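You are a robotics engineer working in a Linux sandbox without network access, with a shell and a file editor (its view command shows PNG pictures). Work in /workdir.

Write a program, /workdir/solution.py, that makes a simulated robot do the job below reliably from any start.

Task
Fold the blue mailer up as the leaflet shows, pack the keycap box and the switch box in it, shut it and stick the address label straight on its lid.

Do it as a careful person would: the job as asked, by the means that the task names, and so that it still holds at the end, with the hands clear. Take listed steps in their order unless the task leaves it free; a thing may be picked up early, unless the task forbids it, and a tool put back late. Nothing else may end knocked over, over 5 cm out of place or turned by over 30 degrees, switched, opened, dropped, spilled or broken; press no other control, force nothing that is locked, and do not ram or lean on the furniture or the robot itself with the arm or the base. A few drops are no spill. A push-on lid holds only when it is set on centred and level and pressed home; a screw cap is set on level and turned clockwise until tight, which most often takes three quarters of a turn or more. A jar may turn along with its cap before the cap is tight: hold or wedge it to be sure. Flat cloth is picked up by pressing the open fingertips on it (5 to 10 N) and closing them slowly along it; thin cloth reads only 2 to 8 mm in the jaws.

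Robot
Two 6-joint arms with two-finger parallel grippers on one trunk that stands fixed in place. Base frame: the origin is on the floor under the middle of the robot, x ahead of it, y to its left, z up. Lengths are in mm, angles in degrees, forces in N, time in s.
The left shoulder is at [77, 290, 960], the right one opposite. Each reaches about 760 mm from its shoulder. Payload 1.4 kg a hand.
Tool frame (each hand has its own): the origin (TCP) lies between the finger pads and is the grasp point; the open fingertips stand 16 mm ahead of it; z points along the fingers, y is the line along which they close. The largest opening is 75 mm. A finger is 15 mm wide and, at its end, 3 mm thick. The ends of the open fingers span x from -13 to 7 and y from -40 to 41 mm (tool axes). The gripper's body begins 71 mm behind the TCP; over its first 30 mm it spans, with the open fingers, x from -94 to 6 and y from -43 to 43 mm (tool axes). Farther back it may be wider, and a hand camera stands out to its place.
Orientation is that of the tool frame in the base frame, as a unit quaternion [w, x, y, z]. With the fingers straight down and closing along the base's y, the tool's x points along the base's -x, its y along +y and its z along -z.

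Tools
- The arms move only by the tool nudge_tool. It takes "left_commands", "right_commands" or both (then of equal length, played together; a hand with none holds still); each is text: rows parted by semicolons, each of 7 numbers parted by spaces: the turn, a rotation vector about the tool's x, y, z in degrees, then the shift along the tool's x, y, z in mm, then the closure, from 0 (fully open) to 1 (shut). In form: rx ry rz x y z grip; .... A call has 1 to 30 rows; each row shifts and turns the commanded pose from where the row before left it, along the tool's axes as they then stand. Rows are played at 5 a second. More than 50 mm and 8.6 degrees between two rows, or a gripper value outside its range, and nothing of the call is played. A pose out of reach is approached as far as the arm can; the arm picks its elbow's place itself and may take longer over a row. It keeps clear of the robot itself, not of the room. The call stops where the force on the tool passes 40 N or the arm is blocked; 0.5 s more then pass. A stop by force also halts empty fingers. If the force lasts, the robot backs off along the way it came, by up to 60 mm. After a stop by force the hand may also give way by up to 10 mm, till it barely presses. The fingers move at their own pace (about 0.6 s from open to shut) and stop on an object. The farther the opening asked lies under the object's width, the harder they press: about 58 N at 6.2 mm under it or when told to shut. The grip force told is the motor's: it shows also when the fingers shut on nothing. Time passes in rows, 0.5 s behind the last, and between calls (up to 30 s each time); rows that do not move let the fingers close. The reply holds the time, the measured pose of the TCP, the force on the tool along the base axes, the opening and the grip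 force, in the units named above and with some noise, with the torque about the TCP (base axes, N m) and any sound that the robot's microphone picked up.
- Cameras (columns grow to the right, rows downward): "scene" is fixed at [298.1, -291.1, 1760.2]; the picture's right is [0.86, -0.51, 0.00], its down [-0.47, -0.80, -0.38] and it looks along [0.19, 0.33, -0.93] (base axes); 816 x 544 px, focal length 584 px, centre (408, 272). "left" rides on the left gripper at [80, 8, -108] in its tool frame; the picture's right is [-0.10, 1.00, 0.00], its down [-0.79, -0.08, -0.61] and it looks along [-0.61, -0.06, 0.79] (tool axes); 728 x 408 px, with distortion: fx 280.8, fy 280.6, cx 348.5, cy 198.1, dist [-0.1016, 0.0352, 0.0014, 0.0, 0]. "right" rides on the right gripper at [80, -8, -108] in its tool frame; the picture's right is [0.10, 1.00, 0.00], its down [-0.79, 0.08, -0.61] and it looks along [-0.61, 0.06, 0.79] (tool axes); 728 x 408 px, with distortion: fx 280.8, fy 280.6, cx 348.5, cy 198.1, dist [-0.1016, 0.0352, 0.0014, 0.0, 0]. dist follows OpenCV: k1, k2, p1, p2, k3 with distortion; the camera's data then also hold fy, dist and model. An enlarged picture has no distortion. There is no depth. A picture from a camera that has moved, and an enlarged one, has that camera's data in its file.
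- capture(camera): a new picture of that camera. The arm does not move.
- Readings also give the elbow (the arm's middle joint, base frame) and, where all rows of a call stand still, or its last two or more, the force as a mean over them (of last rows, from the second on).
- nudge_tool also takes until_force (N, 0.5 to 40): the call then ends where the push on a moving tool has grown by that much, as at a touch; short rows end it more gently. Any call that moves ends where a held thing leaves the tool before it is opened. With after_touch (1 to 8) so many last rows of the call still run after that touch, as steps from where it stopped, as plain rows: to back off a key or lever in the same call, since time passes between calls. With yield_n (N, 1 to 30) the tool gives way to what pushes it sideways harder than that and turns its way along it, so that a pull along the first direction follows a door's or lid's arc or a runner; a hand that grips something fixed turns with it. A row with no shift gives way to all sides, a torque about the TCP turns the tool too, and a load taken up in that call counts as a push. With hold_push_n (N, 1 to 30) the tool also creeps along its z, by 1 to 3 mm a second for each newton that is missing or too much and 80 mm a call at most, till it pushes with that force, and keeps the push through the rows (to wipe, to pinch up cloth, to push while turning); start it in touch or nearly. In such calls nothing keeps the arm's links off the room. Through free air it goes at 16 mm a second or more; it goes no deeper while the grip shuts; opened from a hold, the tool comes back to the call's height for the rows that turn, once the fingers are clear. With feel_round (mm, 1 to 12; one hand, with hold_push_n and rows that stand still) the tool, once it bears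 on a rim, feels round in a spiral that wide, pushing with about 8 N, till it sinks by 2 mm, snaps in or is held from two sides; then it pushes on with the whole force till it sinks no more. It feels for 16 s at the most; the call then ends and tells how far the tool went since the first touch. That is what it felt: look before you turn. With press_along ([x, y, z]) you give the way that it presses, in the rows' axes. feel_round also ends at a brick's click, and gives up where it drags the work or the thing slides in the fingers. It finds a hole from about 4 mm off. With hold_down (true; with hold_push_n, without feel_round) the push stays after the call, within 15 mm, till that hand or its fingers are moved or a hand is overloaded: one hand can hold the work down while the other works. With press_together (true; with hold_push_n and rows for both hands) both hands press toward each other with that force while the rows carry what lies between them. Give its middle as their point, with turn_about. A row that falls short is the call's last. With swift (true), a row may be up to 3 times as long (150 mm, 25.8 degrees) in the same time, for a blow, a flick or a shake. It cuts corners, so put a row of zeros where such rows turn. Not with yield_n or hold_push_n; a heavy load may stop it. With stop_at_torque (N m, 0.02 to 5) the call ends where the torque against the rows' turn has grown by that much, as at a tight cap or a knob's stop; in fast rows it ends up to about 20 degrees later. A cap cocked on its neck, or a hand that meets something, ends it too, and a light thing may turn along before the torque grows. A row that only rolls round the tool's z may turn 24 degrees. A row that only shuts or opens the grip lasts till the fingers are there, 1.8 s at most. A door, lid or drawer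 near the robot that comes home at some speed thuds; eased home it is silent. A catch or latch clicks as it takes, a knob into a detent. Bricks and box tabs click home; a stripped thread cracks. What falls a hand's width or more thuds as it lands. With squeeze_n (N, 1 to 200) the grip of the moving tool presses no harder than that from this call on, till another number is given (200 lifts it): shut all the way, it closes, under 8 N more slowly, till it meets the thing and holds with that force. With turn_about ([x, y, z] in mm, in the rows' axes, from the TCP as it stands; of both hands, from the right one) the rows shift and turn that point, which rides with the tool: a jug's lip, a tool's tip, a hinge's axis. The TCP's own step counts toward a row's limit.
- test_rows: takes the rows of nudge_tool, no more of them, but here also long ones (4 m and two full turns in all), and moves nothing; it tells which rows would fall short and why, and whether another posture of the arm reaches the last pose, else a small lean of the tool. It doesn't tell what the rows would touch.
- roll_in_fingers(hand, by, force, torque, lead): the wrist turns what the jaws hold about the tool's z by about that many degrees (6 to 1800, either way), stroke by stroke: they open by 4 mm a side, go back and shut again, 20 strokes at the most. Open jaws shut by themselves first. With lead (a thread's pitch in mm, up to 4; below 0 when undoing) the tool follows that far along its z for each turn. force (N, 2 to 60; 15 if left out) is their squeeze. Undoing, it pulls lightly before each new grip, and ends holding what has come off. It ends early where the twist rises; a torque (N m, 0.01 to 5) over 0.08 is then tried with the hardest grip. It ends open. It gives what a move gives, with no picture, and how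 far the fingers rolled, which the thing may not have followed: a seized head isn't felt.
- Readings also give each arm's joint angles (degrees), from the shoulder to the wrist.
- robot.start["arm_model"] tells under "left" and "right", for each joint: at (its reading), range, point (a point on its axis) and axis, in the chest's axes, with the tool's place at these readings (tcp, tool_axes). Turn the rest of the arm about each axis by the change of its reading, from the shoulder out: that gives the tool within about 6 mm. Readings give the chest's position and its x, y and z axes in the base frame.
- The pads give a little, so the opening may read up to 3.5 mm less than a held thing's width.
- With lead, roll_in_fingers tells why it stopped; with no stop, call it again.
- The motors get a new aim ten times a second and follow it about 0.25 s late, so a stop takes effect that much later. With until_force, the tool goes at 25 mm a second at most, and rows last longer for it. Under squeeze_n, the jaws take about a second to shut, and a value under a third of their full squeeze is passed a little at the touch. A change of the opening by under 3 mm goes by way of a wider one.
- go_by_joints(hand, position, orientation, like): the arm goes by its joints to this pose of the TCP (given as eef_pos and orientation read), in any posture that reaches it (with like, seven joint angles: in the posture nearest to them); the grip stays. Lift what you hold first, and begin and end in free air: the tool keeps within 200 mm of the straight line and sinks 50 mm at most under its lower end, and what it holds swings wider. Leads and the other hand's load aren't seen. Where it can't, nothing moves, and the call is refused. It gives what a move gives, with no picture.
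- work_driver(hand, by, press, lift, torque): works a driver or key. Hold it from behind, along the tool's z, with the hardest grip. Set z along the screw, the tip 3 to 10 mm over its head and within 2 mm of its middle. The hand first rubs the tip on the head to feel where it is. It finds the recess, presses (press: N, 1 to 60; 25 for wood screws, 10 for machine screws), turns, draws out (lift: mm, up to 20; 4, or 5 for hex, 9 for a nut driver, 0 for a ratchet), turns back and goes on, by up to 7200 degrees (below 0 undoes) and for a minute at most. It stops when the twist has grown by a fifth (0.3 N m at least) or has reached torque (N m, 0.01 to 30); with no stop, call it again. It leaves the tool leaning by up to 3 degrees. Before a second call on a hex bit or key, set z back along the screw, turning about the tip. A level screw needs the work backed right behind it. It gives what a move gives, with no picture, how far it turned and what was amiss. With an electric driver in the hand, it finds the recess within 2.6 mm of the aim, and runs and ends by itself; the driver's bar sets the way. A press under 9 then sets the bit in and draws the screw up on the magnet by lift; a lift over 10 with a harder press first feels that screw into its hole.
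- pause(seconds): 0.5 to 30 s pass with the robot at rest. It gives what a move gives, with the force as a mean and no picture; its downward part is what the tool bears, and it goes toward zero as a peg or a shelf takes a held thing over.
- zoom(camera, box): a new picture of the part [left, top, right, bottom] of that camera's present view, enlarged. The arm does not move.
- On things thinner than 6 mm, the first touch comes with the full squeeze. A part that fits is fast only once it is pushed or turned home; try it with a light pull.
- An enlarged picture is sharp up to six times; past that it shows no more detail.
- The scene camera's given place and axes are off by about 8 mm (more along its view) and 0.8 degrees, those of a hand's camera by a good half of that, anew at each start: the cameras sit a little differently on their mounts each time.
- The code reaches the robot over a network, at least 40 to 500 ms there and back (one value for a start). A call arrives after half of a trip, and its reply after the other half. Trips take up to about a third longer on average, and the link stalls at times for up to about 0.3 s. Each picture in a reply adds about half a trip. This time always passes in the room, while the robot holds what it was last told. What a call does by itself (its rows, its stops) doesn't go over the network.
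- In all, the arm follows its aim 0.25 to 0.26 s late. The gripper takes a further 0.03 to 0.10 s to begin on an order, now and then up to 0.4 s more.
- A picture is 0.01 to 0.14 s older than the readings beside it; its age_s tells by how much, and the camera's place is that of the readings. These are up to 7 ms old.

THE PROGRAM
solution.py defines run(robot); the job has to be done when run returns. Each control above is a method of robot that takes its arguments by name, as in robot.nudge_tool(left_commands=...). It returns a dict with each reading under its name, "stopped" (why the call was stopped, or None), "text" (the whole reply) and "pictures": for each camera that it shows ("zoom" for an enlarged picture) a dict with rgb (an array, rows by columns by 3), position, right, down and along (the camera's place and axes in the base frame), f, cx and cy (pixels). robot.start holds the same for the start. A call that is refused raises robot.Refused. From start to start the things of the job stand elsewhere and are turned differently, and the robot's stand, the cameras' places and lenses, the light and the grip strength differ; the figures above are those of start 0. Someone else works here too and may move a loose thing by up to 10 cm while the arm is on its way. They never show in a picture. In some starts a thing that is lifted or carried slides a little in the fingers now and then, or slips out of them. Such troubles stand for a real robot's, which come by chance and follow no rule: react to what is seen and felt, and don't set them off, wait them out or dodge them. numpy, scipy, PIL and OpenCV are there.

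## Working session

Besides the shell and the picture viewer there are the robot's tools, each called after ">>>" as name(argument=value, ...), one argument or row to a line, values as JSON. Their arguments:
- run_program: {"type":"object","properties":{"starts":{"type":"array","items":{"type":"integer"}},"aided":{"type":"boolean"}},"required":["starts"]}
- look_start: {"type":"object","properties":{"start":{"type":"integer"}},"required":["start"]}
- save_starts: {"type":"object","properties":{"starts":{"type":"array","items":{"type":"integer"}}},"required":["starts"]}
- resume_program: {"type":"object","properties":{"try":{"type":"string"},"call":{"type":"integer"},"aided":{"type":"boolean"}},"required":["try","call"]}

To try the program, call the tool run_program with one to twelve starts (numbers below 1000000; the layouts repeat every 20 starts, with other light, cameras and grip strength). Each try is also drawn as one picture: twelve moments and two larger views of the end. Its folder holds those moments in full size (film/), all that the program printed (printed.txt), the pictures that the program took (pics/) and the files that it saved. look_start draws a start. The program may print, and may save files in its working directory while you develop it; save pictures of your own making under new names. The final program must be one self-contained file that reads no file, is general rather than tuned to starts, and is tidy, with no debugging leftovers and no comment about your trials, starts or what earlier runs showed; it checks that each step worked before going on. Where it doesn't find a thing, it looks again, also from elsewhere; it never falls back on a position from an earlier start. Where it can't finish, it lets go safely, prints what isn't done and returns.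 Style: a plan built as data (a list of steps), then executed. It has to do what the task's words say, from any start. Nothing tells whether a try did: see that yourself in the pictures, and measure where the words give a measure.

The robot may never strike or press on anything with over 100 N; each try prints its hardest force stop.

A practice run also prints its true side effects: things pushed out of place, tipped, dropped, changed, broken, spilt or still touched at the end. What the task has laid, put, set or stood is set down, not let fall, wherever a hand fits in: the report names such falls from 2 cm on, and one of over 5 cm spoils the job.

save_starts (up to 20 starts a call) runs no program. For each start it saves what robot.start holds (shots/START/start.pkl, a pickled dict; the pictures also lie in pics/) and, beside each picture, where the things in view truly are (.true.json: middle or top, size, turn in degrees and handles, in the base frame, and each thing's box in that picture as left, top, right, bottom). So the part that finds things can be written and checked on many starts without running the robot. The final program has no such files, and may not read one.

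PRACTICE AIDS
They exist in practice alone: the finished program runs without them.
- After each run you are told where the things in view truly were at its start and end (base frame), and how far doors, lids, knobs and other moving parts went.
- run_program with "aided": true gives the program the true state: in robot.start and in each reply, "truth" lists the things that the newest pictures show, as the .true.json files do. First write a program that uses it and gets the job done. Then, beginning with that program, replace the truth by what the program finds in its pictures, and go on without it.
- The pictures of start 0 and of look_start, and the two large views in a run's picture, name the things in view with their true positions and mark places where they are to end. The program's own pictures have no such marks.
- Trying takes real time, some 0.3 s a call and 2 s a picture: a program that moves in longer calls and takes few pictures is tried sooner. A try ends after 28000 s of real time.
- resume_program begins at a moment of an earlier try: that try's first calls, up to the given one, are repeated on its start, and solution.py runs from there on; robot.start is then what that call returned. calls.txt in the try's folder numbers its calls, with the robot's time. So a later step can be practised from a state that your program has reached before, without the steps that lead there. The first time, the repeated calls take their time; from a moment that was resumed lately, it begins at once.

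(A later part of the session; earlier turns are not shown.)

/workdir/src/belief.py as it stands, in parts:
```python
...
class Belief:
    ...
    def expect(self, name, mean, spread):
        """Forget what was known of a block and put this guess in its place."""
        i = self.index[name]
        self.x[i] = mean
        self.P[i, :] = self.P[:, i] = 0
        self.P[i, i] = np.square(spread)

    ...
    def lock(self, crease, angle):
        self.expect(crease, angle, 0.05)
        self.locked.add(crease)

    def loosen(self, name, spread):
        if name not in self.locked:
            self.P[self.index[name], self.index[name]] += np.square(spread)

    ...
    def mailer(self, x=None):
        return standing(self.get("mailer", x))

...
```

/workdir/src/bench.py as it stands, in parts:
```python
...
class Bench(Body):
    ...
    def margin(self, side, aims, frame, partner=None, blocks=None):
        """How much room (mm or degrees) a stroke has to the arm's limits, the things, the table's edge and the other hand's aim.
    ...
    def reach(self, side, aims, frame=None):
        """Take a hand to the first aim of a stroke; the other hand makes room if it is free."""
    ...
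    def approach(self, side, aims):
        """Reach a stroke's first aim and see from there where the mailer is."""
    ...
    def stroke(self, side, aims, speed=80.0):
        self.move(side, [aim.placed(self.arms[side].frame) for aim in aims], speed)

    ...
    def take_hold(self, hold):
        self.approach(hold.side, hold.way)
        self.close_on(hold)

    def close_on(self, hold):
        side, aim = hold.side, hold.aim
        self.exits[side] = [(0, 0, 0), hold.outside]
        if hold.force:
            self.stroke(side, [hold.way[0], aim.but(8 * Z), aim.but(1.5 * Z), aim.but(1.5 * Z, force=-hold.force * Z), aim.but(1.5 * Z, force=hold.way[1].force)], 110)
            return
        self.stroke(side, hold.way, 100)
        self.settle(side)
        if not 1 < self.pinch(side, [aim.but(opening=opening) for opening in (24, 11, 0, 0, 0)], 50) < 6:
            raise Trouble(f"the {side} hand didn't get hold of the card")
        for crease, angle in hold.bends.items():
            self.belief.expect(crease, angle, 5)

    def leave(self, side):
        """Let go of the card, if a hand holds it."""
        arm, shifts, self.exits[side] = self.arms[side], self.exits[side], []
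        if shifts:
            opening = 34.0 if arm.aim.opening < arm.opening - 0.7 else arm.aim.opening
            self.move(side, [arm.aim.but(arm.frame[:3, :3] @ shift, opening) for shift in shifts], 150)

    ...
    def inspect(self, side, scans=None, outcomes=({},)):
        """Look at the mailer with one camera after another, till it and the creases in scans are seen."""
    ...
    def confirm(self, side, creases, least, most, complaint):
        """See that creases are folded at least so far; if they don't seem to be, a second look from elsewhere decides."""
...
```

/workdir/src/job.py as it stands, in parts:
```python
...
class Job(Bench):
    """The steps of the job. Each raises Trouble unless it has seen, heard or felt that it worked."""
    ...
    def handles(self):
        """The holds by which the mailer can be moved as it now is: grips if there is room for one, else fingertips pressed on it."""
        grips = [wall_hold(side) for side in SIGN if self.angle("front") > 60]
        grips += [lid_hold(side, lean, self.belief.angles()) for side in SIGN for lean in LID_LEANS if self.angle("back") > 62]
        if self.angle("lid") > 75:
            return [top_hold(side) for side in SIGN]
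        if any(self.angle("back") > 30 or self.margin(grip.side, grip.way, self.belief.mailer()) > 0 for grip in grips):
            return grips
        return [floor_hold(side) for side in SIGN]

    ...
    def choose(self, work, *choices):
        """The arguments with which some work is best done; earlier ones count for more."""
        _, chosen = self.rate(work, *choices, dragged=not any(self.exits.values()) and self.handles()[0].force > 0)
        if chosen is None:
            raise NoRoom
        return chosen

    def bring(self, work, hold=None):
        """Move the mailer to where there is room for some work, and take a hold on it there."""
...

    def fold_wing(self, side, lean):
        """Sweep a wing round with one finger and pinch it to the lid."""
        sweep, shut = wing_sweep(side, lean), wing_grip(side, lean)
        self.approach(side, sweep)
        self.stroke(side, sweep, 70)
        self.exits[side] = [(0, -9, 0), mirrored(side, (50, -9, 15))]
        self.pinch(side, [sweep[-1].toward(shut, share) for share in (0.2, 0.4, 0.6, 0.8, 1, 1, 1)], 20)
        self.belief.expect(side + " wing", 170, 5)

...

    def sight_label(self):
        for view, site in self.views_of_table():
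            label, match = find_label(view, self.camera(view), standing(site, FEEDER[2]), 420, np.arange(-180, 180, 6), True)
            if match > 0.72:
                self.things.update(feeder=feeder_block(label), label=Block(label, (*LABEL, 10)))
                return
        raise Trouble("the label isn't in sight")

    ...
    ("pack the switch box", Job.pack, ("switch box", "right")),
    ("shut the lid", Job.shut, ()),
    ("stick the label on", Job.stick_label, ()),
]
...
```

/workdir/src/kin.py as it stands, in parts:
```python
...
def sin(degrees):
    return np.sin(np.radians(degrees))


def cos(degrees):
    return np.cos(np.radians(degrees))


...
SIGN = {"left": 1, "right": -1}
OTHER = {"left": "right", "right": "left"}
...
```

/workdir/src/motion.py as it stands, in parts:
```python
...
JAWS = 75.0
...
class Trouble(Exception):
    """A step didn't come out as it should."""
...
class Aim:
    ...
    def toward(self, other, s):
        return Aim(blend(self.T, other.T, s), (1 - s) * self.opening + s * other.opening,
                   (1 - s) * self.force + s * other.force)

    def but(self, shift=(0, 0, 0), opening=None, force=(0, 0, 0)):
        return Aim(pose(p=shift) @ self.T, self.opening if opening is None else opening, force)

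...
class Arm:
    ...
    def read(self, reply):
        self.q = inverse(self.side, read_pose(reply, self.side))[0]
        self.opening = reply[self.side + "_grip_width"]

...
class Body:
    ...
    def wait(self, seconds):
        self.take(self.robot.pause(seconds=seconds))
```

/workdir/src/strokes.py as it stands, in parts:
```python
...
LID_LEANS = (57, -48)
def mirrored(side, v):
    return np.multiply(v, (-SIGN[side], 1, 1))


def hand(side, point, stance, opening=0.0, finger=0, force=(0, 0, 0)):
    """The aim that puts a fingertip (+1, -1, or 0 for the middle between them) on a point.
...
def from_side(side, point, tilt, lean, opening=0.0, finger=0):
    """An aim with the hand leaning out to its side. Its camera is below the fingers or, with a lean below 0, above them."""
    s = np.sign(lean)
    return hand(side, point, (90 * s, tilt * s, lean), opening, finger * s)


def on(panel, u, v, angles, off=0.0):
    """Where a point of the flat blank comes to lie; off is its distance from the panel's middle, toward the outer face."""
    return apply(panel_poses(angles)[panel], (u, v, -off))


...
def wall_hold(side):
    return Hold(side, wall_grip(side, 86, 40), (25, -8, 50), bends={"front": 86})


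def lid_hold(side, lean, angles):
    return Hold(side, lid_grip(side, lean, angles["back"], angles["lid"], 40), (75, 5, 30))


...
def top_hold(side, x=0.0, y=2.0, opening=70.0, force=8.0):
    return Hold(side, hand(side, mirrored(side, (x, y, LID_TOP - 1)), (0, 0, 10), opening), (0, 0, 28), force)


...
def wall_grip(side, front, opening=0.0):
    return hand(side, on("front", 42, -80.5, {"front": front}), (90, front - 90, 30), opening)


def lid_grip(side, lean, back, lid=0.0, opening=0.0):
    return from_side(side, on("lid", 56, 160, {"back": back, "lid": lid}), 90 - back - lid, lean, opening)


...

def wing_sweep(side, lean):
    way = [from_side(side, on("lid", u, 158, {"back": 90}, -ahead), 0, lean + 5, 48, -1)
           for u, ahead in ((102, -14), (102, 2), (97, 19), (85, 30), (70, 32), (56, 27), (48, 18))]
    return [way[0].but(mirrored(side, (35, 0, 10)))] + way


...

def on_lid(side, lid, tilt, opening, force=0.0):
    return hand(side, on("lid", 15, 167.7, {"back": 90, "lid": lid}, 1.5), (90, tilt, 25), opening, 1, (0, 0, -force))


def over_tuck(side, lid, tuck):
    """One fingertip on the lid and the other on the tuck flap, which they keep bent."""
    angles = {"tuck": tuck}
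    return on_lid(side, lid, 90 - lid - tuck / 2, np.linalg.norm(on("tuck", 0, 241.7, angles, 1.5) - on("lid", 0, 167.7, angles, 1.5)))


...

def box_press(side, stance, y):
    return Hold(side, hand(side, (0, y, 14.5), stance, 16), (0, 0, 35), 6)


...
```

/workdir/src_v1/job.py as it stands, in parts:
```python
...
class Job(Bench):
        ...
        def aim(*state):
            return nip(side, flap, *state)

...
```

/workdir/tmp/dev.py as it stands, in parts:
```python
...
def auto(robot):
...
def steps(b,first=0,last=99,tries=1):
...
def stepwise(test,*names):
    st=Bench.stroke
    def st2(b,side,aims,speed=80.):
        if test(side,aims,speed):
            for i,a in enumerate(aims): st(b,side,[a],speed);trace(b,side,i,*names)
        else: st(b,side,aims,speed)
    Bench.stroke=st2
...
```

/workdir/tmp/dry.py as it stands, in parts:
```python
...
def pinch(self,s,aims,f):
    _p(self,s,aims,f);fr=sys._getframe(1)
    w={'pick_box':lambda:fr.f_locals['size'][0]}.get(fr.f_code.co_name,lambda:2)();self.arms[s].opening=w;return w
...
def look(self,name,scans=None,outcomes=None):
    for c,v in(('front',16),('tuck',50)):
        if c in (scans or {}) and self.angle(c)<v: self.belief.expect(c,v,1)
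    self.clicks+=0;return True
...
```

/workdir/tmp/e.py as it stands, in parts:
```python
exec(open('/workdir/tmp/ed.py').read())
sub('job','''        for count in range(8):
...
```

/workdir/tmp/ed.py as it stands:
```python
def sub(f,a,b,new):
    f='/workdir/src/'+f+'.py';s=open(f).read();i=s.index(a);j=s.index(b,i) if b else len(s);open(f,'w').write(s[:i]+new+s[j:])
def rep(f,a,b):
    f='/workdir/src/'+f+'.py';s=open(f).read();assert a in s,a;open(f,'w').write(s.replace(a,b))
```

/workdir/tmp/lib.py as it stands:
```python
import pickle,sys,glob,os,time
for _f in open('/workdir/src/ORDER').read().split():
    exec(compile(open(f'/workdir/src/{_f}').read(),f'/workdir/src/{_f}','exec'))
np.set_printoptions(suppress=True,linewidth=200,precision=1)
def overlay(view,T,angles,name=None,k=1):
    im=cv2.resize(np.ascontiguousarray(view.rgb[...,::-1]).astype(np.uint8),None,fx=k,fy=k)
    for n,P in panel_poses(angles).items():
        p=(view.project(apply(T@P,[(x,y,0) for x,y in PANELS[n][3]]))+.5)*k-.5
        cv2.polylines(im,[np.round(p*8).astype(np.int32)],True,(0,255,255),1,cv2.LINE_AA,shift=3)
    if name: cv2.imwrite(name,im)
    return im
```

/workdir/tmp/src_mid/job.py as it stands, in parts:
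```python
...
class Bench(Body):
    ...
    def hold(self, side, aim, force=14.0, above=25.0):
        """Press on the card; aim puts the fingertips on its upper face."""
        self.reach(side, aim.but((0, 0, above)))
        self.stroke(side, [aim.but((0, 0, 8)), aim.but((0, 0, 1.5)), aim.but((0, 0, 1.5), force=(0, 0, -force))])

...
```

```bash
cd /workdir; python3 - <<'E'
exec(open('tmp/ed.py').read())
sub('job','    def fold_wing(self, side, lean):','    def sight_label','''    def fold_tuck(self):
        """Lean the lid forward and sweep its tuck flap over with one finger."""
        def leaning(lean, side):
            return lid_grip(OTHER[side], lean, 90, 22).but(force=-2 * Z)

        def work(lean, side):
            held = leaning(lean, side)
            return [(side, tuck_sweep(side, 22), held), (OTHER[side], [held] + lid_hold(OTHER[side], lean, self.belief.angles()).way, None)]

        lean, side = self.choose(work, LID_LEANS, SIGN)
        other, sweep = OTHER[side], tuck_sweep(side, 22)
        self.bring(work(lean, side), lid_hold(other, lean, self.belief.angles()))
        self.doubts = [{"lid": 8, "tuck": tuck} for tuck in (5, 35, 65)]
        self.stroke(other, [leaning(lean, side)])
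        self.belief.expect("lid", 20, 3)
        self.belief.loosen("mailer", (4, 4, 2))
        self.look("scene")
        self.reach(side, sweep)
        self.stroke(side, sweep, 70)
        self.exits[side] = [(0, 0, 0), (0, 0, 60)]
        self.wait(2)
        self.leave(side, JAWS)
        self.leave(other)
        self.belief.expect("lid", 10, 5)
        self.belief.expect("tuck", 66, 6)
        self.confirm(other, ["tuck"], 50, 100, "the tuck flap sprang back")

    def fold_wing(self, side):
        """Sweep a wing round with one finger and pinch it to the lid, while the other hand holds the front wall."""
        def work(lean):
            return [(side, wing_sweep(side, lean, lid)[::2] + wing_exit(side, lean, lid), held)]

        other, wing, lid = OTHER[side], side + " wing", self.angle("lid")
        held = wall_grip(other, 86).but(force=-4 * Z)
        lean, = self.choose(work, LID_LEANS)
        sweep, shut = wing_sweep(side, lean, lid), wing_grip(side, lean, lid)
        self.bring(work(lean), wall_hold(other))
        self.stroke(other, [held])
        self.approach(side, sweep)
        self.doubts = [{wing: angle} for angle in (0, 50, 96)]
        self.stroke(side, sweep, 70)
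        self.pinch(side, [sweep[-1].toward(shut, share) for share in np.linspace(0.15, 1, 7)], 200)
        self.wait(2)
        self.stroke(side, wing_exit(side, lean, lid), 120)
        self.belief.expect(wing, 96, 6)
        self.belief.loosen("lid", 4)
        self.leave(other)
        self.confirm(other, [wing], 90, 120, "the wing sprang back")

    def tuck_in(self):
        """Take the lid and its bent tuck flap between the fingertips, and lead them down till the flap is behind the front wall."""
        def work(side):
            return [(side, tuck_sweep(side, lid, tuck) + lid_closing(side, lid), None)]

        lid, tuck = self.angle("lid"), self.angle("tuck")
        side, = self.choose(work, SIGN)
        self.bring(work(side))
        self.approach(side, tuck_sweep(side, lid, tuck) + lid_closing(side, lid))
        self.doubts = [{"lid": angle, "tuck": 88 if angle > 60 else 70} for angle in (90, 78, 65, 52, 35, 18)]
        self.stroke(side, tuck_sweep(side, lid, tuck), 60)
        self.stroke(side, lid_closing(side, lid), 60)
        self.exits[side] = [(0, 0, 0), (0, 15, 60)]
        return side

    def shut(self):
        """Tuck the lid in, keep it pressed, and see that it stays down by itself."""
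        if self.angle("lid") < 62:
            side = self.tuck_in()
        else:
            side = max(SIGN, key=lambda side: self.margin(side, top_hold(side).way, self.belief.mailer()))
            self.take_hold(top_hold(side))
        self.wait(5)
        self.leave(side)
        self.belief.loosen("mailer", (8, 8, 3))
        self.inspect(side, outcomes=self.doubts if len(self.doubts) > 1 else [{"lid": 90}, {"lid": 75}])
        if self.angle("lid") < 85:
            raise Trouble("the lid isn't shut")

''')
rep('job','for lean in LID_LEANS if self.angle("back") > 62]','for lean in LID_LEANS\n                  if self.angle("back") > 62 and self.angle(side + " wing") < 30]')
sub('strokes','def wing_sweep','def on_lid','''def wing_sweep(side, lean, lid):
    way = [from_side(side, on("lid", u, 155, {"back": 90, "lid": lid}, -ahead), -lid, lean + 5, 48, -1)
           for u, ahead in ((102, -14), (102, 4), (97, 24), (84, 34), (67, 33), (52, 26), (45, 18))]
    return [way[0].but(mirrored(side, (35, 0, 10)))] + way


def wing_grip(side, lean, lid):
    return from_side(side, on("lid", 44, 155, {"back": 90, "lid": lid}, 2), -lid, lean + 5, 9, 1)


def wing_exit(side, lean, lid):
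    return [wing_grip(side, lean, lid).but(mirrored(side, shift), opening) for shift, opening in (((0, -9, 0), 34), ((20, -20, 0), 66), ((60, -20, 15), 66))]


def tuck_sweep(side, lid, now=0.0):
    way = [hand(side, on("tuck", 15, 241.7, {"back": 90, "lid": lid, "tuck": tuck}, 2.5), (90, 10 - lid + tuck / 5, 25), 56, -1,
                -2.0 * (tuck > now) * np.array([0, cos(lid + tuck), sin(lid + tuck)]))
           for tuck in [now - 22] + [angle for angle in (15, 45, 75, 100) if angle > now]]
    return [way[0].but(40 * Z)] + way + [over_tuck(side, lid, 116, 2)]


''')
sub('strokes','def over_tuck','def box_press','''def over_tuck(side, lid, tuck, force):
    """One fingertip on the lid and the other on the tuck flap, which they keep bent."""
    angles = {"tuck": tuck}
    return on_lid(side, lid, 90 - lid - tuck / 2, np.linalg.norm(on("tuck", 0, 241.7, angles, 1.5) - on("lid", 0, 167.7, angles, 1.5)), force)


def lid_closing(side, now):
    return ([over_tuck(side, lid, 120, 3.5) for lid in (25, 38, 50, 60, 70) if lid > now + 5]
            + [on_lid(side, *state) for state in ((71, -20, 48, 3.5), (74, 0, 58, 3), (90, 10, 70, 3), (92, 10, 70, 7))])


''')
rep('bench','''    def leave(self, side):''','''    def leave(self, side, opening=0.0):''')
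rep('bench','''opening = 34.0 if arm.aim.opening < arm.opening - 0.7 else arm.aim.opening''','''opening = max(opening, arm.aim.opening, 34.0 * (arm.aim.opening < arm.opening - 0.7))''')
rep('bench','''        for crease, angle in hold.bends.items():''','''        self.belief.loosen("mailer", (4, 4, 1.5))
        for crease, angle in hold.bends.items():''')
rep('job','''    ("shut the lid", Job.shut, ()),
''','''    ("fold the tuck flap over", Job.fold_tuck, ()),
    ("fold the right wing in", Job.fold_wing, ("right",)),
    ("fold the left wing in", Job.fold_wing, ("left",)),
    ("shut the lid", Job.shut, ()),
''')
E
cat >> tmp/dev.py <<'E'
def relock(b):
    b.belief.locked=set()
    for s in SIGN:
        for c,a in zip([f'{s} {p}' for p in('outer','top','inner','front ear','back ear')]+['back'],(89.6,83,96,89.5,89.5,90.5)): b.belief.lock(c,a)
E
cat > tmp/r.py <<'E'
def run(robot):
    b,i=auto(robot);relock(b)
    stepwise(lambda side,aims,speed: speed==60,'lid','tuck','left wing','right wing','front')
    steps(b,i,18,1)
E
./mk tmp/r.py; cat tmp/dry.py
```

```text
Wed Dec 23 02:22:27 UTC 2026
# offline run of the plan with perfect motion and no vision
exec(open('/workdir/tmp/lib.py').read());import json,traceback
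class Fake:
    Refused=Exception
    def __init__(s,n): s.start=pickle.load(open(f'/workdir/shots/{n}/start.pkl','rb'))
log=[];rowsum=[0]
def play(self,s,w,**k):
    rowsum[0]+=len(w)*.2+1
    m=np.min([[inverse(s,forward(s,q)[0])[1]]+[clearance(arm_balls(s,q,a.opening),*z) for z in((TRUNK,),([t for n,t in self.things.items() if n not in SKIP],),([],self.balls(OTHER[s])))] for a,q in w[::-2]],0)
    a=self.arms[s];a.aim,a.wanted=w[-1];a.q=a.wanted;a.opening=a.aim.opening if a.aim.opening>0 or a.opening>50 or not(self.exits[s] or len(a.load)) else a.opening
    if (m<(2,8,0,4)).any(): log.append(f'!{s[0]}{sys._getframe(3).f_lineno}{m.round().astype(int).tolist()}')
def pinch(self,s,aims,f):
    _p(self,s,aims,f);fr=sys._getframe(1)
    w={'pick_box':lambda:fr.f_locals['size'][0]}.get(fr.f_code.co_name,lambda:2)();self.arms[s].opening=w;return w
def reset(self,s,T): a=self.arms[s];a.q=a.wanted=inverse(s,T)[0];a.aim=Aim(T,75)
def best(self,*a):
    t=time.time();r=_b(self,*a);return r
def sf(self,work,*a,**k):
    r=_sf(self,work,*a,**k)
    if sys._getframe(1).f_code.co_name=='rate' or not r or k: return r
    log.append(f'{r[0].round().astype(int).tolist()}:{r[1]:.0f}'.replace(' ',''))
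    if r.room<6:
        fr=standing(r.place);o=[]
        for wi,(s,aims,p) in enumerate(work):
            for i,a in enumerate(aims):
                q,rm=inverse(s,fr@a.T);b=arm_balls(s,q,a.opening)
                g={f'j{np.minimum(q-JOINT_RANGE[:,0],JOINT_RANGE[:,1]-q).argmin()+1 if rm==range_room(q) else "far"}':rm-3,'trunk':clearance(arm_balls(s,q+yielding(s,q,fr[:3,:3]@a.force),a.opening),TRUNK)-19,**{n[:4]:clearance(b,[t])-5 for n,t in self.things.items()}}
                m=self.margin(s,[a],fr,p)
                if m<min(g.values())-.5: g['arm']=m
                o+=[(v,f'{wi}.{i}{n}') for n,v in g.items()]
        o+=[(t.distance(apply(fr,card_points(self.belief.angles()))).min(),'card-'+n[:4]) for n,t in self.things.items()]+[(self.things['clutter'].support(apply(fr,rectangle(60,50))).min(),'edge')]
        log[-1]+=':'+','.join(n for v,n in sorted(o)[:4] if v<r.room+7)
    return r
_sf=Bench.site_for;Bench.site_for=sf
def ch(self,work,*c,**k): r=_ch(self,work,*c,**k);log.append('<'+''.join(x[0] if isinstance(x,str) else str(list(o).index(x)) for x,o in zip(r,c))+'>:99');return r
_ch=Job.choose;Job.choose=ch
_p,_b=Bench.pinch,Bench.best_site
Body.play=play;Bench.pinch=pinch;Body.reset=reset;Bench.best_site=best
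Body.see_fingertips=lambda *a,**k:True
def look(self,name,scans=None,outcomes=None):
    for c,v in(('front',16),('tuck',50)):
        if c in (scans or {}) and self.angle(c)<v: self.belief.expect(c,v,1)
    self.clicks+=0;return True
Bench.look=look
_ph=Job.press_home
Job.press_home=lambda s,side:_ph(s,side) or True
Body.settle=Body.wait=Body.picture=Body.camera=Job.survey=Job.sight_box=Job.sight_label=lambda *a,**k:None
find_box=find_label=lambda v,c,g,*a,**k:(g,1)
Bench.search_near=lambda *a:True
_dr=Bench.drag
def dr(s,side,a,b):
    if sys._getframe(1).f_code.co_name=='slide_box': log.append(f'slide{side[0]}{(b-a)[:2]}:0')
    _dr(s,side,a,b)
Bench.drag=dr
_pl=Job.pick_label
def pl(s,*a):
    try: _pl(s,*a)
    except Trouble as e:
        if 'jaws' not in str(e): raise
        del s.things['label']
Job.pick_label=pl
def start(self):
    T={t['name']:t for f in glob.glob(f'/workdir/shots/{N}/pics/*.true.json') for t in json.load(open(f))['things']}
    for s in SIGN: self.reset(s,self.parking[s]);self.belief.expect(s+' sag',[0]*6,.1)
    if os.path.exists(f'/workdir/tmp/lay/{N}.pkl'):
        d=pickle.load(open(f'/workdir/tmp/lay/{N}.pkl','rb'));self.belief.expect('mailer',d.pop('site'),1)
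        for n,v in d.items(): c=Clutter if n=='clutter' else Block;o=c.__new__(c);o.__dict__.update(v);self.things[n]=o
        for n in BOXES:
            if os.environ.get('NOBOX') and self.things[n].distance(self.card()).min()<float(os.environ['NOBOX']): del self.things[n]
        return
    P=lambda n,h:standing((*T[n]['centre'][:2],T[n]['yaw']),h)
    self.belief.expect('mailer',site_of(P('blue mailer',0)),1);known=[apply(self.belief.mailer(),EDGES[n][0]) for n in PANELS]
    for n in BOXES:
        if n in T: self.things[n]=box_block(n,P(n,17))
    if 'address label' in T: l=P('address label',75);self.things.update(feeder=feeder_block(l),label=Block(l,(*LABEL,10)))
    c=self.things['clutter']=Block(pose(p=(1300,0,0)),(1000,3000,3000));c.support=lambda p:p[...,0]-200
PLAN[0]=("start",start,())
for N in map(int,sys.argv[1:]):
    j=Job(Fake(N));t0=time.time();rowsum[0]=0;out=[]
    for name,f,args in PLAN[:int(os.environ.get("TO",99))]:
        log.clear();SKIP=(args[0],) if f is Job.pack else tuple(BOXES) if f is Job.find_things else ('label','feeder') if 'label' in name else ()
        try:
            try: f(j,*args)
            except NoRoom: log.append('NOROOM:0');j.cramped=True;j.recover();f(j,*args)
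        except (Trouble,KeyError) as e: log.append(f'TROUBLE {e} @{[x.lineno for x in traceback.extract_tb(e.__traceback__) if "job" in x.filename]}');j.exits={s:[] for s in SIGN};[reset(j,s,j.parking[s]) for s in SIGN]
        if os.environ.get('V') or any(l[0] in'!T' or int(l.split(':')[1])<6 for l in log): out.append(f'  {name.replace("the ","")}: '+' '.join(dict.fromkeys(log)).replace(':99',''))
    print(N,'cpu',round(time.time()-t0),'robot s',round(rowsum[0]),*out,sep='\n' if 0 else ' ' if not out else '\n'.replace('\n',' ') ) if not out else print(N,'cpu',round(time.time()-t0),'robot s',round(rowsum[0]),'\n'+'\n'.join(out))
```

>>> resume_program(
  try="108_start10",
  call=301,
  aided=true,
)

```text
start 10: the program ran to its end; ended at 654 s after 20 calls; force stops 0; side effects: none; picture: runs/113_start10/film.png
truly, at the start (base frame, mm): blue mailer middle [302.0, 50.0, 741.0], turned -88.0 degrees; keycap box middle [575.0, 260.0, 748.0], turned -105.0 degrees; blue mailer inside top [306.0, 50.0, 743.0], turned -88.0 degrees; switch box middle [386.0, -183.0, 748.0], turned -41.0 degrees; address label middle [466.0, -133.0, 815.0], turned -86.0 degrees; blue mailer left back ear middle [377.0, 151.0, 741.0], turned to 0.0 degrees (shut 90.0, open 0.0); blue mailer left wall top middle [298.0, 191.0, 741.0], turned to -0.0 degrees (shut 90.0, open 0.0); blue mailer left outer wall middle [299.0, 159.0, 741.0], turned to -0.0 degrees (shut 90.0, open 0.0); blue mailer left inner wall middle [297.0, 222.0, 741.0], turned to -0.0 degrees (shut 90.0, open 0.0); blue mailer right inner wall middle [307.0, -121.0, 741.0], turned to -0.0 degrees (shut 90.0, open 0.0); blue mailer right wall top middle [306.0, -90.0, 741.0], turned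 to -0.0 degrees (shut 90.0, open 0.0); label feeder middle [509.0, -130.0, 777.0], turned -86.0 degrees; blue mailer left lid wing middle [456.0, 145.0, 741.0], turned to 0.0 degrees (shut 90.0, open 0.0); blue mailer right outer wall middle [305.0, -59.0, 741.0], turned to -0.0 degrees (shut 90.0, open 0.0); blue mailer right back ear middle [383.0, -46.0, 741.0], turned to 0.0 degrees (shut 90.0, open 0.0); blue mailer left front ear middle [222.0, 147.0, 741.0], turned to -0.0 degrees (shut 90.0, open 0.0)
truly, at the end (base frame, mm): blue mailer middle [348.0, 76.0, 741.0], turned -86.0 degrees; keycap box middle [350.0, 104.0, 751.0], turned -85.0 degrees; blue mailer inside top [352.0, 76.0, 743.0], turned -86.0 degrees; switch box middle [359.0, 47.0, 751.0], turned -87.0 degrees; address label middle [466.0, -133.0, 815.0], turned -86.0 degrees; red plug middle [343.0, 464.0, 748.0], turned 90.0 degrees; blue mailer left lid wing middle [381.0, 168.0, 847.0], turned to -0.3 degrees (shut 90.0, open 0.0); yellow plug middle [295.0, 488.0, 748.0], turned 90.0 degrees; green plug middle [247.0, 488.0, 748.0], turned 90.0 degrees; blue plug middle [391.0, 464.0, 748.0], turned 90.0 degrees; blue mailer left wall top middle [342.0, 153.0, 799.0], turned to 83.0 degrees (shut 90.0, open 0.0); chip heat sink middle [495.0, -395.0, 748.0], turned -90.0 degrees; blue mailer tuck flap middle [369.0, 77.0, 917.0], turned to 11.4 degrees (shut 90.0, open 0.0); processor middle [495.0, -465.0, 757.0], turned -90.0 degrees; processor rest middle [495.0, -465.0, 747.0], turned -90.0 degrees; blue mailer left outer wall middle [342.0, 156.0, 770.0], turned to 89.5 degrees (shut 90.0, open 0.0)
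truly, parts that move: blue mailer left back ear turns from 90 (shut) to 0 (open) degrees: 0 at the start, 0 to 0 on the way, 0 at the end; blue mailer left wall top turns from 90 (shut) to 0 (open) degrees: -0 at the start, -0 to 83.2 on the way, 83 at the end; blue mailer left outer wall turns from 90 (shut) to 0 (open) degrees: -0 at the start, -0 to 89.5 on the way, 89.5 at the end; blue mailer left inner wall turns from 90 (shut) to 0 (open) degrees: -0 at the start, -0 to 96.2 on the way, 96.2 at the end; blue mailer right inner wall turns from 90 (shut) to 0 (open) degrees: -0 at the start, -0 to 95.9 on the way, 95.9 at the end; blue mailer right wall top turns from 90 (shut) to 0 (open) degrees: -0 at the start, -0 to 83.6 on the way, 83.4 at the end; blue mailer left lid wing turns from 90 (shut) to 0 (open) degrees: 0 at the start, -0.3 to 0 on the way, -0.3 at the end; blue mailer right outer wall turns from 90 (shut) to 0 (open) degrees: -0 at the start, -0 to 89.5 on the way, 89.5 at the end
```

```bash
cd /workdir; ./show 15 | sed -E 's/lag \[[^]]*\]//'
```

```text
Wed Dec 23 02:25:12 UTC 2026
=== runs/113_start10
## 15 fold the tuck flap over call 301 t 611.5 cpu 1
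   chose (57,'left')
  303 r 82-18 373,67,-97 err 4,1,0 back=90/86 LI=96 RI=96/96
     right pinch 306 aim 56,48,109 is 54,50,111  w 2.1 F -3,-2,0
   site 373,67,-97 16
  308 s 155-7 374,66,-97 err 6,0,0 lid=21/20
  314 r UNSEEN 53-26 374,66,-97 err 16,-2,-5 TILT 5 front=85/80 lid=10/15 tuck=66/18
  316 s 210-29 354,77,-86 err 6,1,0 tuck=10/11
  318 r UNSEEN 182-5 354,77,-86 err 6,1,-0 
  320 s 252-8 354,78,-86 err 6,2,-0 
TROUBLE 15 Trouble('the tuck flap sprang back') ['fold_tuck:self.confirm(other, ["tuck"], 50, 100, "', 'confirm:raise Trouble(complaint)']
  321 peek failed 354,78,-86 err 6,2,-0 
```

```bash
cd /workdir && wc src/*.py && cat tmp/r.py && cat mk && ls runs | tail -5
```

```text
   141    853   6348 src/belief.py
   314   1854  16290 src/bench.py
   134    800   6129 src/find.py
   624   3346  31653 src/job.py
   121    677   4426 src/kin.py
    87    527   4021 src/model.py
   217   1242  10659 src/motion.py
   150   1064   7802 src/room.py
   239   1687  11177 src/strokes.py
   204   1305   9738 src/vision.py
  2231  13355 108243 total
def run(robot):
    b,i=auto(robot);relock(b)
    stepwise(lambda side,aims,speed: speed==60,'lid','tuck','left wing','right wing','front')
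    steps(b,i,18,1)
#!/bin/bash
cd /workdir; (for f in $(cat src/ORDER); do cat src/$f; done; cat tmp/dev.py "$@") > solution.py; python3 -m py_compile solution.py; date
109_start4
110_start16
111_start16
112_start10
113_start10
```

```bash
cd /workdir && cat src/strokes.py
```

```text
# ---------------------------------------------------------------- strokes, in the frame of the thing worked on
# They are written for the right hand and the mailer's right half; hand() mirrors them for the left ones.

LABEL_PLACE = (20.0, 2.0)
LID_TOP = 58.0
LID_LEANS = (57, -48)


def mirrored(side, v):
    return np.multiply(v, (-SIGN[side], 1, 1))


def hand(side, point, stance, opening=0.0, finger=0, force=(0, 0, 0)):
    """The aim that puts a fingertip (+1, -1, or 0 for the middle between them) on a point.

    stance: where the camera points (0 to the front, 90 outward), the tilt toward finger +1, the lean toward the camera.
    """
    azimuth, tilt, lean = stance
    camera, across, up = np.array([[sin(azimuth), -cos(azimuth), 0], [cos(azimuth), sin(azimuth), 0], [0, 0, 1]])
    tilted, closing = up * cos(tilt) + across * sin(tilt), across * cos(tilt) - up * sin(tilt)
    x, z = mirrored(side, [camera * cos(lean) - tilted * sin(lean), -tilted * cos(lean) - camera * sin(lean)])
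    R = np.c_[x, np.cross(z, x), z]
    return Aim(pose(R, mirrored(side, point - closing * finger * opening / 2) - R @ TIP), opening, mirrored(side, force))


def from_side(side, point, tilt, lean, opening=0.0, finger=0):
    """An aim with the hand leaning out to its side. Its camera is below the fingers or, with a lean below 0, above them."""
    s = np.sign(lean)
    return hand(side, point, (90 * s, tilt * s, lean), opening, finger * s)


def on(panel, u, v, angles, off=0.0):
    """Where a point of the flat blank comes to lie; off is its distance from the panel's middle, toward the outer face."""
    return apply(panel_poses(angles)[panel], (u, v, -off))


class Hold:
    """A way to hold the mailer: the hand comes to an aim from an offset, and presses with a force or else grips.

    bends: the angles that the grip gives to creases.
    """

    def __init__(self, side, aim, outside, force=0.0, brace=0.0, bends=()):
        self.side, self.aim, self.outside, self.force, self.bends = side, aim, mirrored(side, outside), force, dict(bends)
        self.way = [aim.but(self.outside), aim.but(force=(0, -brace, -force))]


def floor_hold(side):
    return Hold(side, hand(side, (10, 5, 1.5), (90, 0, 0), 70), (0, 0, 62), 6)


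def braced_hold(side, stance):
    return Hold(side, hand(side, (60, 22, 2.5), stance), (0, 0, 50), 13, 3)


def flap_hold(side, stance):
    return Hold(side, hand(side, (122, -6, 2.5), stance), (0, 0, 50), 12)


def wall_hold(side):
    return Hold(side, wall_grip(side, 86, 40), (25, -8, 50), bends={"front": 86})


def lid_hold(side, lean, angles):
    return Hold(side, lid_grip(side, lean, angles["back"], angles["lid"], 40), (75, 5, 30))


def tuck_hold(side, angles):
    upright = 90 - angles["back"] - angles["lid"]
    tilt = np.clip(upright - angles["tuck"], -35, 0)
    return Hold(side, hand(side, on("tuck", -25, 213, angles), (90, tilt, 3), 60), 62 * np.array([0, sin(tilt), cos(tilt)]),
                bends={"tuck": upright - tilt})


def top_hold(side, x=0.0, y=2.0, opening=70.0, force=8.0):
    return Hold(side, hand(side, mirrored(side, (x, y, LID_TOP - 1)), (0, 0, 10), opening), (0, 0, 28), force)


def nip(side, flap, x, tilt, opening=0.0, force=13.0):
    """One fingertip presses on the card behind a flap's crease, the other is beyond its edge; the hand tilts about the first."""
    inward, behind = {"front": (1, 12), "tuck": (-1, 14)}[flap]
    point = (x, PANELS[flap][1][1] + inward * behind, 1.5)
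    return hand(side, point, (90, inward * tilt, 0), opening or 64, inward).but(opening=opening, force=-force * Z)


def nip_landing(side, flap, x, slant=-3.0):
    down = nip(side, flap, x, slant, JAWS)
    return [down.but(z * Z) for z in (55, 6, 1)] + [down, down]


def nip_levering(side, flap, x, slant, tilt):
    return [nip(side, flap, x, t) for t in [slant] + list(np.arange(slant, tilt, 2.0)) + [tilt] * 4]


def front_push(side, lean, now):
    """One finger comes down before the front wall's raised edge and pushes it up and over."""
    def at_edge(angle, force=(0, 0, 0), gap=0.0, up=0.0):
        height = 56.6 * sin(angle) - min(56.6 * sin(now), 14)
        return hand(side, (-22, -50.5 - 56.6 * cos(angle) - gap, height + 5 * sin(lean) + up), (90, -9, lean), JAWS, -1, force)

    way = [at_edge(now, gap=10, up=45), at_edge(now, gap=10)] + [at_edge(now, (0, 3.5, 0))] * 2
    way += [at_edge(angle, (0, 4, 0.5)) for angle in np.linspace(now, max(now, 60), 4)]
    return way + [hand(side, on("front", -22, -94 - 5 * sin(lean), {"front": angle}, 1.5), (90, tilt, lean), opening, -1, (0, *force))
                  for angle, tilt, opening, force in ((80, -9, 50, (3.6, 1)), (95, -9, 36, (3.7, 0)), (115, -15, 24, (3.5, -1.3)),
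                                                      (135, -21, 24, (3.2, -2.5)), (155, -24, 24, (3.5, -4)))]


def lid_arc(side, lean):
    """The jaws hold the tuck flap's foot and lead it round the back wall's crease, pulling the lid straight."""
    way = []
    for angle, tilt, pull in ((0, 18, 0), (10, 18, 0), (25, 18, 0), (45, 18, 0), (60, 18, 0.5), (75, 18, 0.5), (92, 18, 0.5),
                              (105, 18, 1), (120, 28, 1), (130, 33, 1.2), (140, 37, 1.5), (150, 40, 1.5)):
        outward, onward = np.array([[0, cos(angle), sin(angle)], [0, -sin(angle), cos(angle)]])
        point = (-25, 50.5 - 8 * sin(tilt), 8 * cos(tilt)) + 154.2 * outward
        way.append(hand(side, point, (90, -tilt, lean), force=(pull * outward + onward) * (angle > 0)))
    return way


def wall_grip(side, front, opening=0.0):
    return hand(side, on("front", 42, -80.5, {"front": front}), (90, front - 90, 30), opening)


def lid_grip(side, lean, back, lid=0.0, opening=0.0):
    return from_side(side, on("lid", 56, 160, {"back": back, "lid": lid}), 90 - back - lid, lean, opening)


def side_grip(side, height, opening=0.0, force=0.0):
    return hand(side, (76.5, 16, height), (0, 0, 47), opening, 0, (0, 0, -force))


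def side_lifted(side):
    """The pose of the mailer that lifts the flap on one side."""
    return pose(p=(0, 0, 3)) @ hinge((80.25 * SIGN[side], 0, 0), (0, SIGN[side], 0), 10)


def ear_sweep(side, wall, angle):
    """A fingertip's way round an ear's crease, from outside."""
    ear, way = f"right {wall} ear", []
    for turn in (-25, 0, 25, 50, 75, 100, 125, 158):
        share = max(turn, 0) / 158
        if wall == "back":
            v, angles, stance = 65, {wall: np.interp(turn, (0, 25, 125, 158), (angle, 82, 78, 66))}, (0, 48 + 10 * share, 30 + 5 * share)
        else:
            v, angles, stance = -65, {wall: angle}, (0, 48 + 4 * share, 20 - 8 * share)
        point, inward = (on(ear, 109, v, {**angles, ear: turn}, off) for off in (4, 3))
        way.append(hand(side, point, stance, force=1.2 * (turn > 0) * (inward - point)))
    return [way[0].but(mirrored(side, (35, 0, 30)))] + way


def under_flap(side):
    return [hand(side, apply(side_lifted("right"), (x, -5, z)), (0, 52, 20)) for x, z in ((222, -8), (215, -27), (178, -24), (178, -10))]


def flap_roll(side, bent=False):
    """One fingertip leads the flap up, over the ears and down inside, while the other comes to back the outer wall.

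    A flap that has been rolled before stands half up and is bent over already.
    """
    states = ((53, 95, 37, 54), (53, 100, 36, 50), (72, 100, 30, 47)) if bent else (
        (40, 0, 52, 0), (60, 0, 48, 0), (78, 0, 42, 0), (90, 0, 40, 10), (90, 25, 36, 30), (90, 50, 32, 42), (90, 75, 28, None))
    way = []
    for outer, over, tilt, span in states + ((90, 100, 24, None), (90, 125, 18, None), (90, 150, 10, None), (90, 170, 3, None)):
        top = min(0.7 * over, 90)
        point = on("right inner", 179, -8, {"right outer": outer, "right top": top, "right inner": over - top}, 2.5)
        span = (82.5 - point[0]) / cos(tilt) if span is None else span
        way.append(hand(side, point, (0, tilt, 15 + outer / 4), span, -1))
    return way + [side_grip(side, 21, 22).but(mirrored(side, (-4, 0, -3)))]


def wing_sweep(side, lean, lid):
    way = [from_side(side, on("lid", u, 155, {"back": 90, "lid": lid}, -ahead), -lid, lean + 5, 48, -1)
           for u, ahead in ((102, -14), (102, 4), (97, 24), (84, 34), (67, 33), (52, 26), (45, 18))]
    return [way[0].but(mirrored(side, (35, 0, 10)))] + way


def wing_grip(side, lean, lid):
    return from_side(side, on("lid", 44, 155, {"back": 90, "lid": lid}, 2), -lid, lean + 5, 9, 1)


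def wing_exit(side, lean, lid):
    return [wing_grip(side, lean, lid).but(mirrored(side, shift), opening) for shift, opening in (((0, -9, 0), 34), ((20, -20, 0), 66), ((60, -20, 15), 66))]


def tuck_sweep(side, lid, now=0.0):
    way = [hand(side, on("tuck", 15, 241.7, {"back": 90, "lid": lid, "tuck": tuck}, 2.5), (90, 10 - lid + tuck / 5, 25), 56, -1,
                -2.0 * (tuck > now) * np.array([0, cos(lid + tuck), sin(lid + tuck)]))
           for tuck in [now - 22] + [angle for angle in (15, 45, 75, 100) if angle > now]]
    return [way[0].but(40 * Z)] + way + [over_tuck(side, lid, 116, 2)]


def on_lid(side, lid, tilt, opening, force=0.0):
    return hand(side, on("lid", 15, 167.7, {"back": 90, "lid": lid}, 1.5), (90, tilt, 25), opening, 1, (0, 0, -force))


def over_tuck(side, lid, tuck, force):
    """One fingertip on the lid and the other on the tuck flap, which they keep bent."""
    angles = {"tuck": tuck}
    return on_lid(side, lid, 90 - lid - tuck / 2, np.linalg.norm(on("tuck", 0, 241.7, angles, 1.5) - on("lid", 0, 167.7, angles, 1.5)), force)


def lid_closing(side, now):
    return ([over_tuck(side, lid, 120, 3.5) for lid in (25, 38, 50, 60, 70) if lid > now + 5]
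            + [on_lid(side, *state) for state in ((71, -20, 48, 3.5), (74, 0, 58, 3), (90, 10, 70, 3), (92, 10, 70, 7))])


def box_press(side, stance, y):
    return Hold(side, hand(side, (0, y, 14.5), stance, 16), (0, 0, 35), 6)


def box_grip(side, lean, opening=0.0):
    return hand(side, (0, lean - 37, 6), (0, 0, lean), opening)


def box_lowering(side, lean, size, half):
    """The box comes in over the front wall, touches the upright lid, and goes down along it."""
    x, y = mirrored(half, 48 - np.divide(size, 2))[:2]
    place = box_grip(side, lean).but((x, y + 1, 2))
    return [place.but((0, -15, 80)), place.but((0, 4, 68)), place.but((0, 0, 52)), place.but((0, 0, 4)), place.but(force=(0, 0, -4))]


def label_grip(side, stance, y, z, opening=0.0):
    """The lower fingertip at a point under the label's middle line."""
    return hand(side, (0, y, z), stance, opening, -1)


def label_scoop(side, stance):
    return [label_grip(side, stance, *state) for state in ((-50, 35, 40), (-54, -11, 40), (-25, -14, 40), (-25, 2, 26))]


def label_laying(side, lean):
    """The hanging label's far end touches the lid first; then the jaws swing down about it."""
    way = [label_grip(side, (90, -50, lean), LABEL[1] / 2 - 70 * cos(slope), LID_TOP + 1 + 70 * sin(slope)) for slope in np.linspace(45, 13, 4)]
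    return [aim.but((*LABEL_PLACE, 0)) for aim in [way[0].but((0, 0, 25))] + way]


def label_hold(side, stance):
    return Hold(side, hand(side, (5, 12, LID_TOP - 0.5), stance, 22).but((*LABEL_PLACE, 0)), (10, 0, 30), 5)
```

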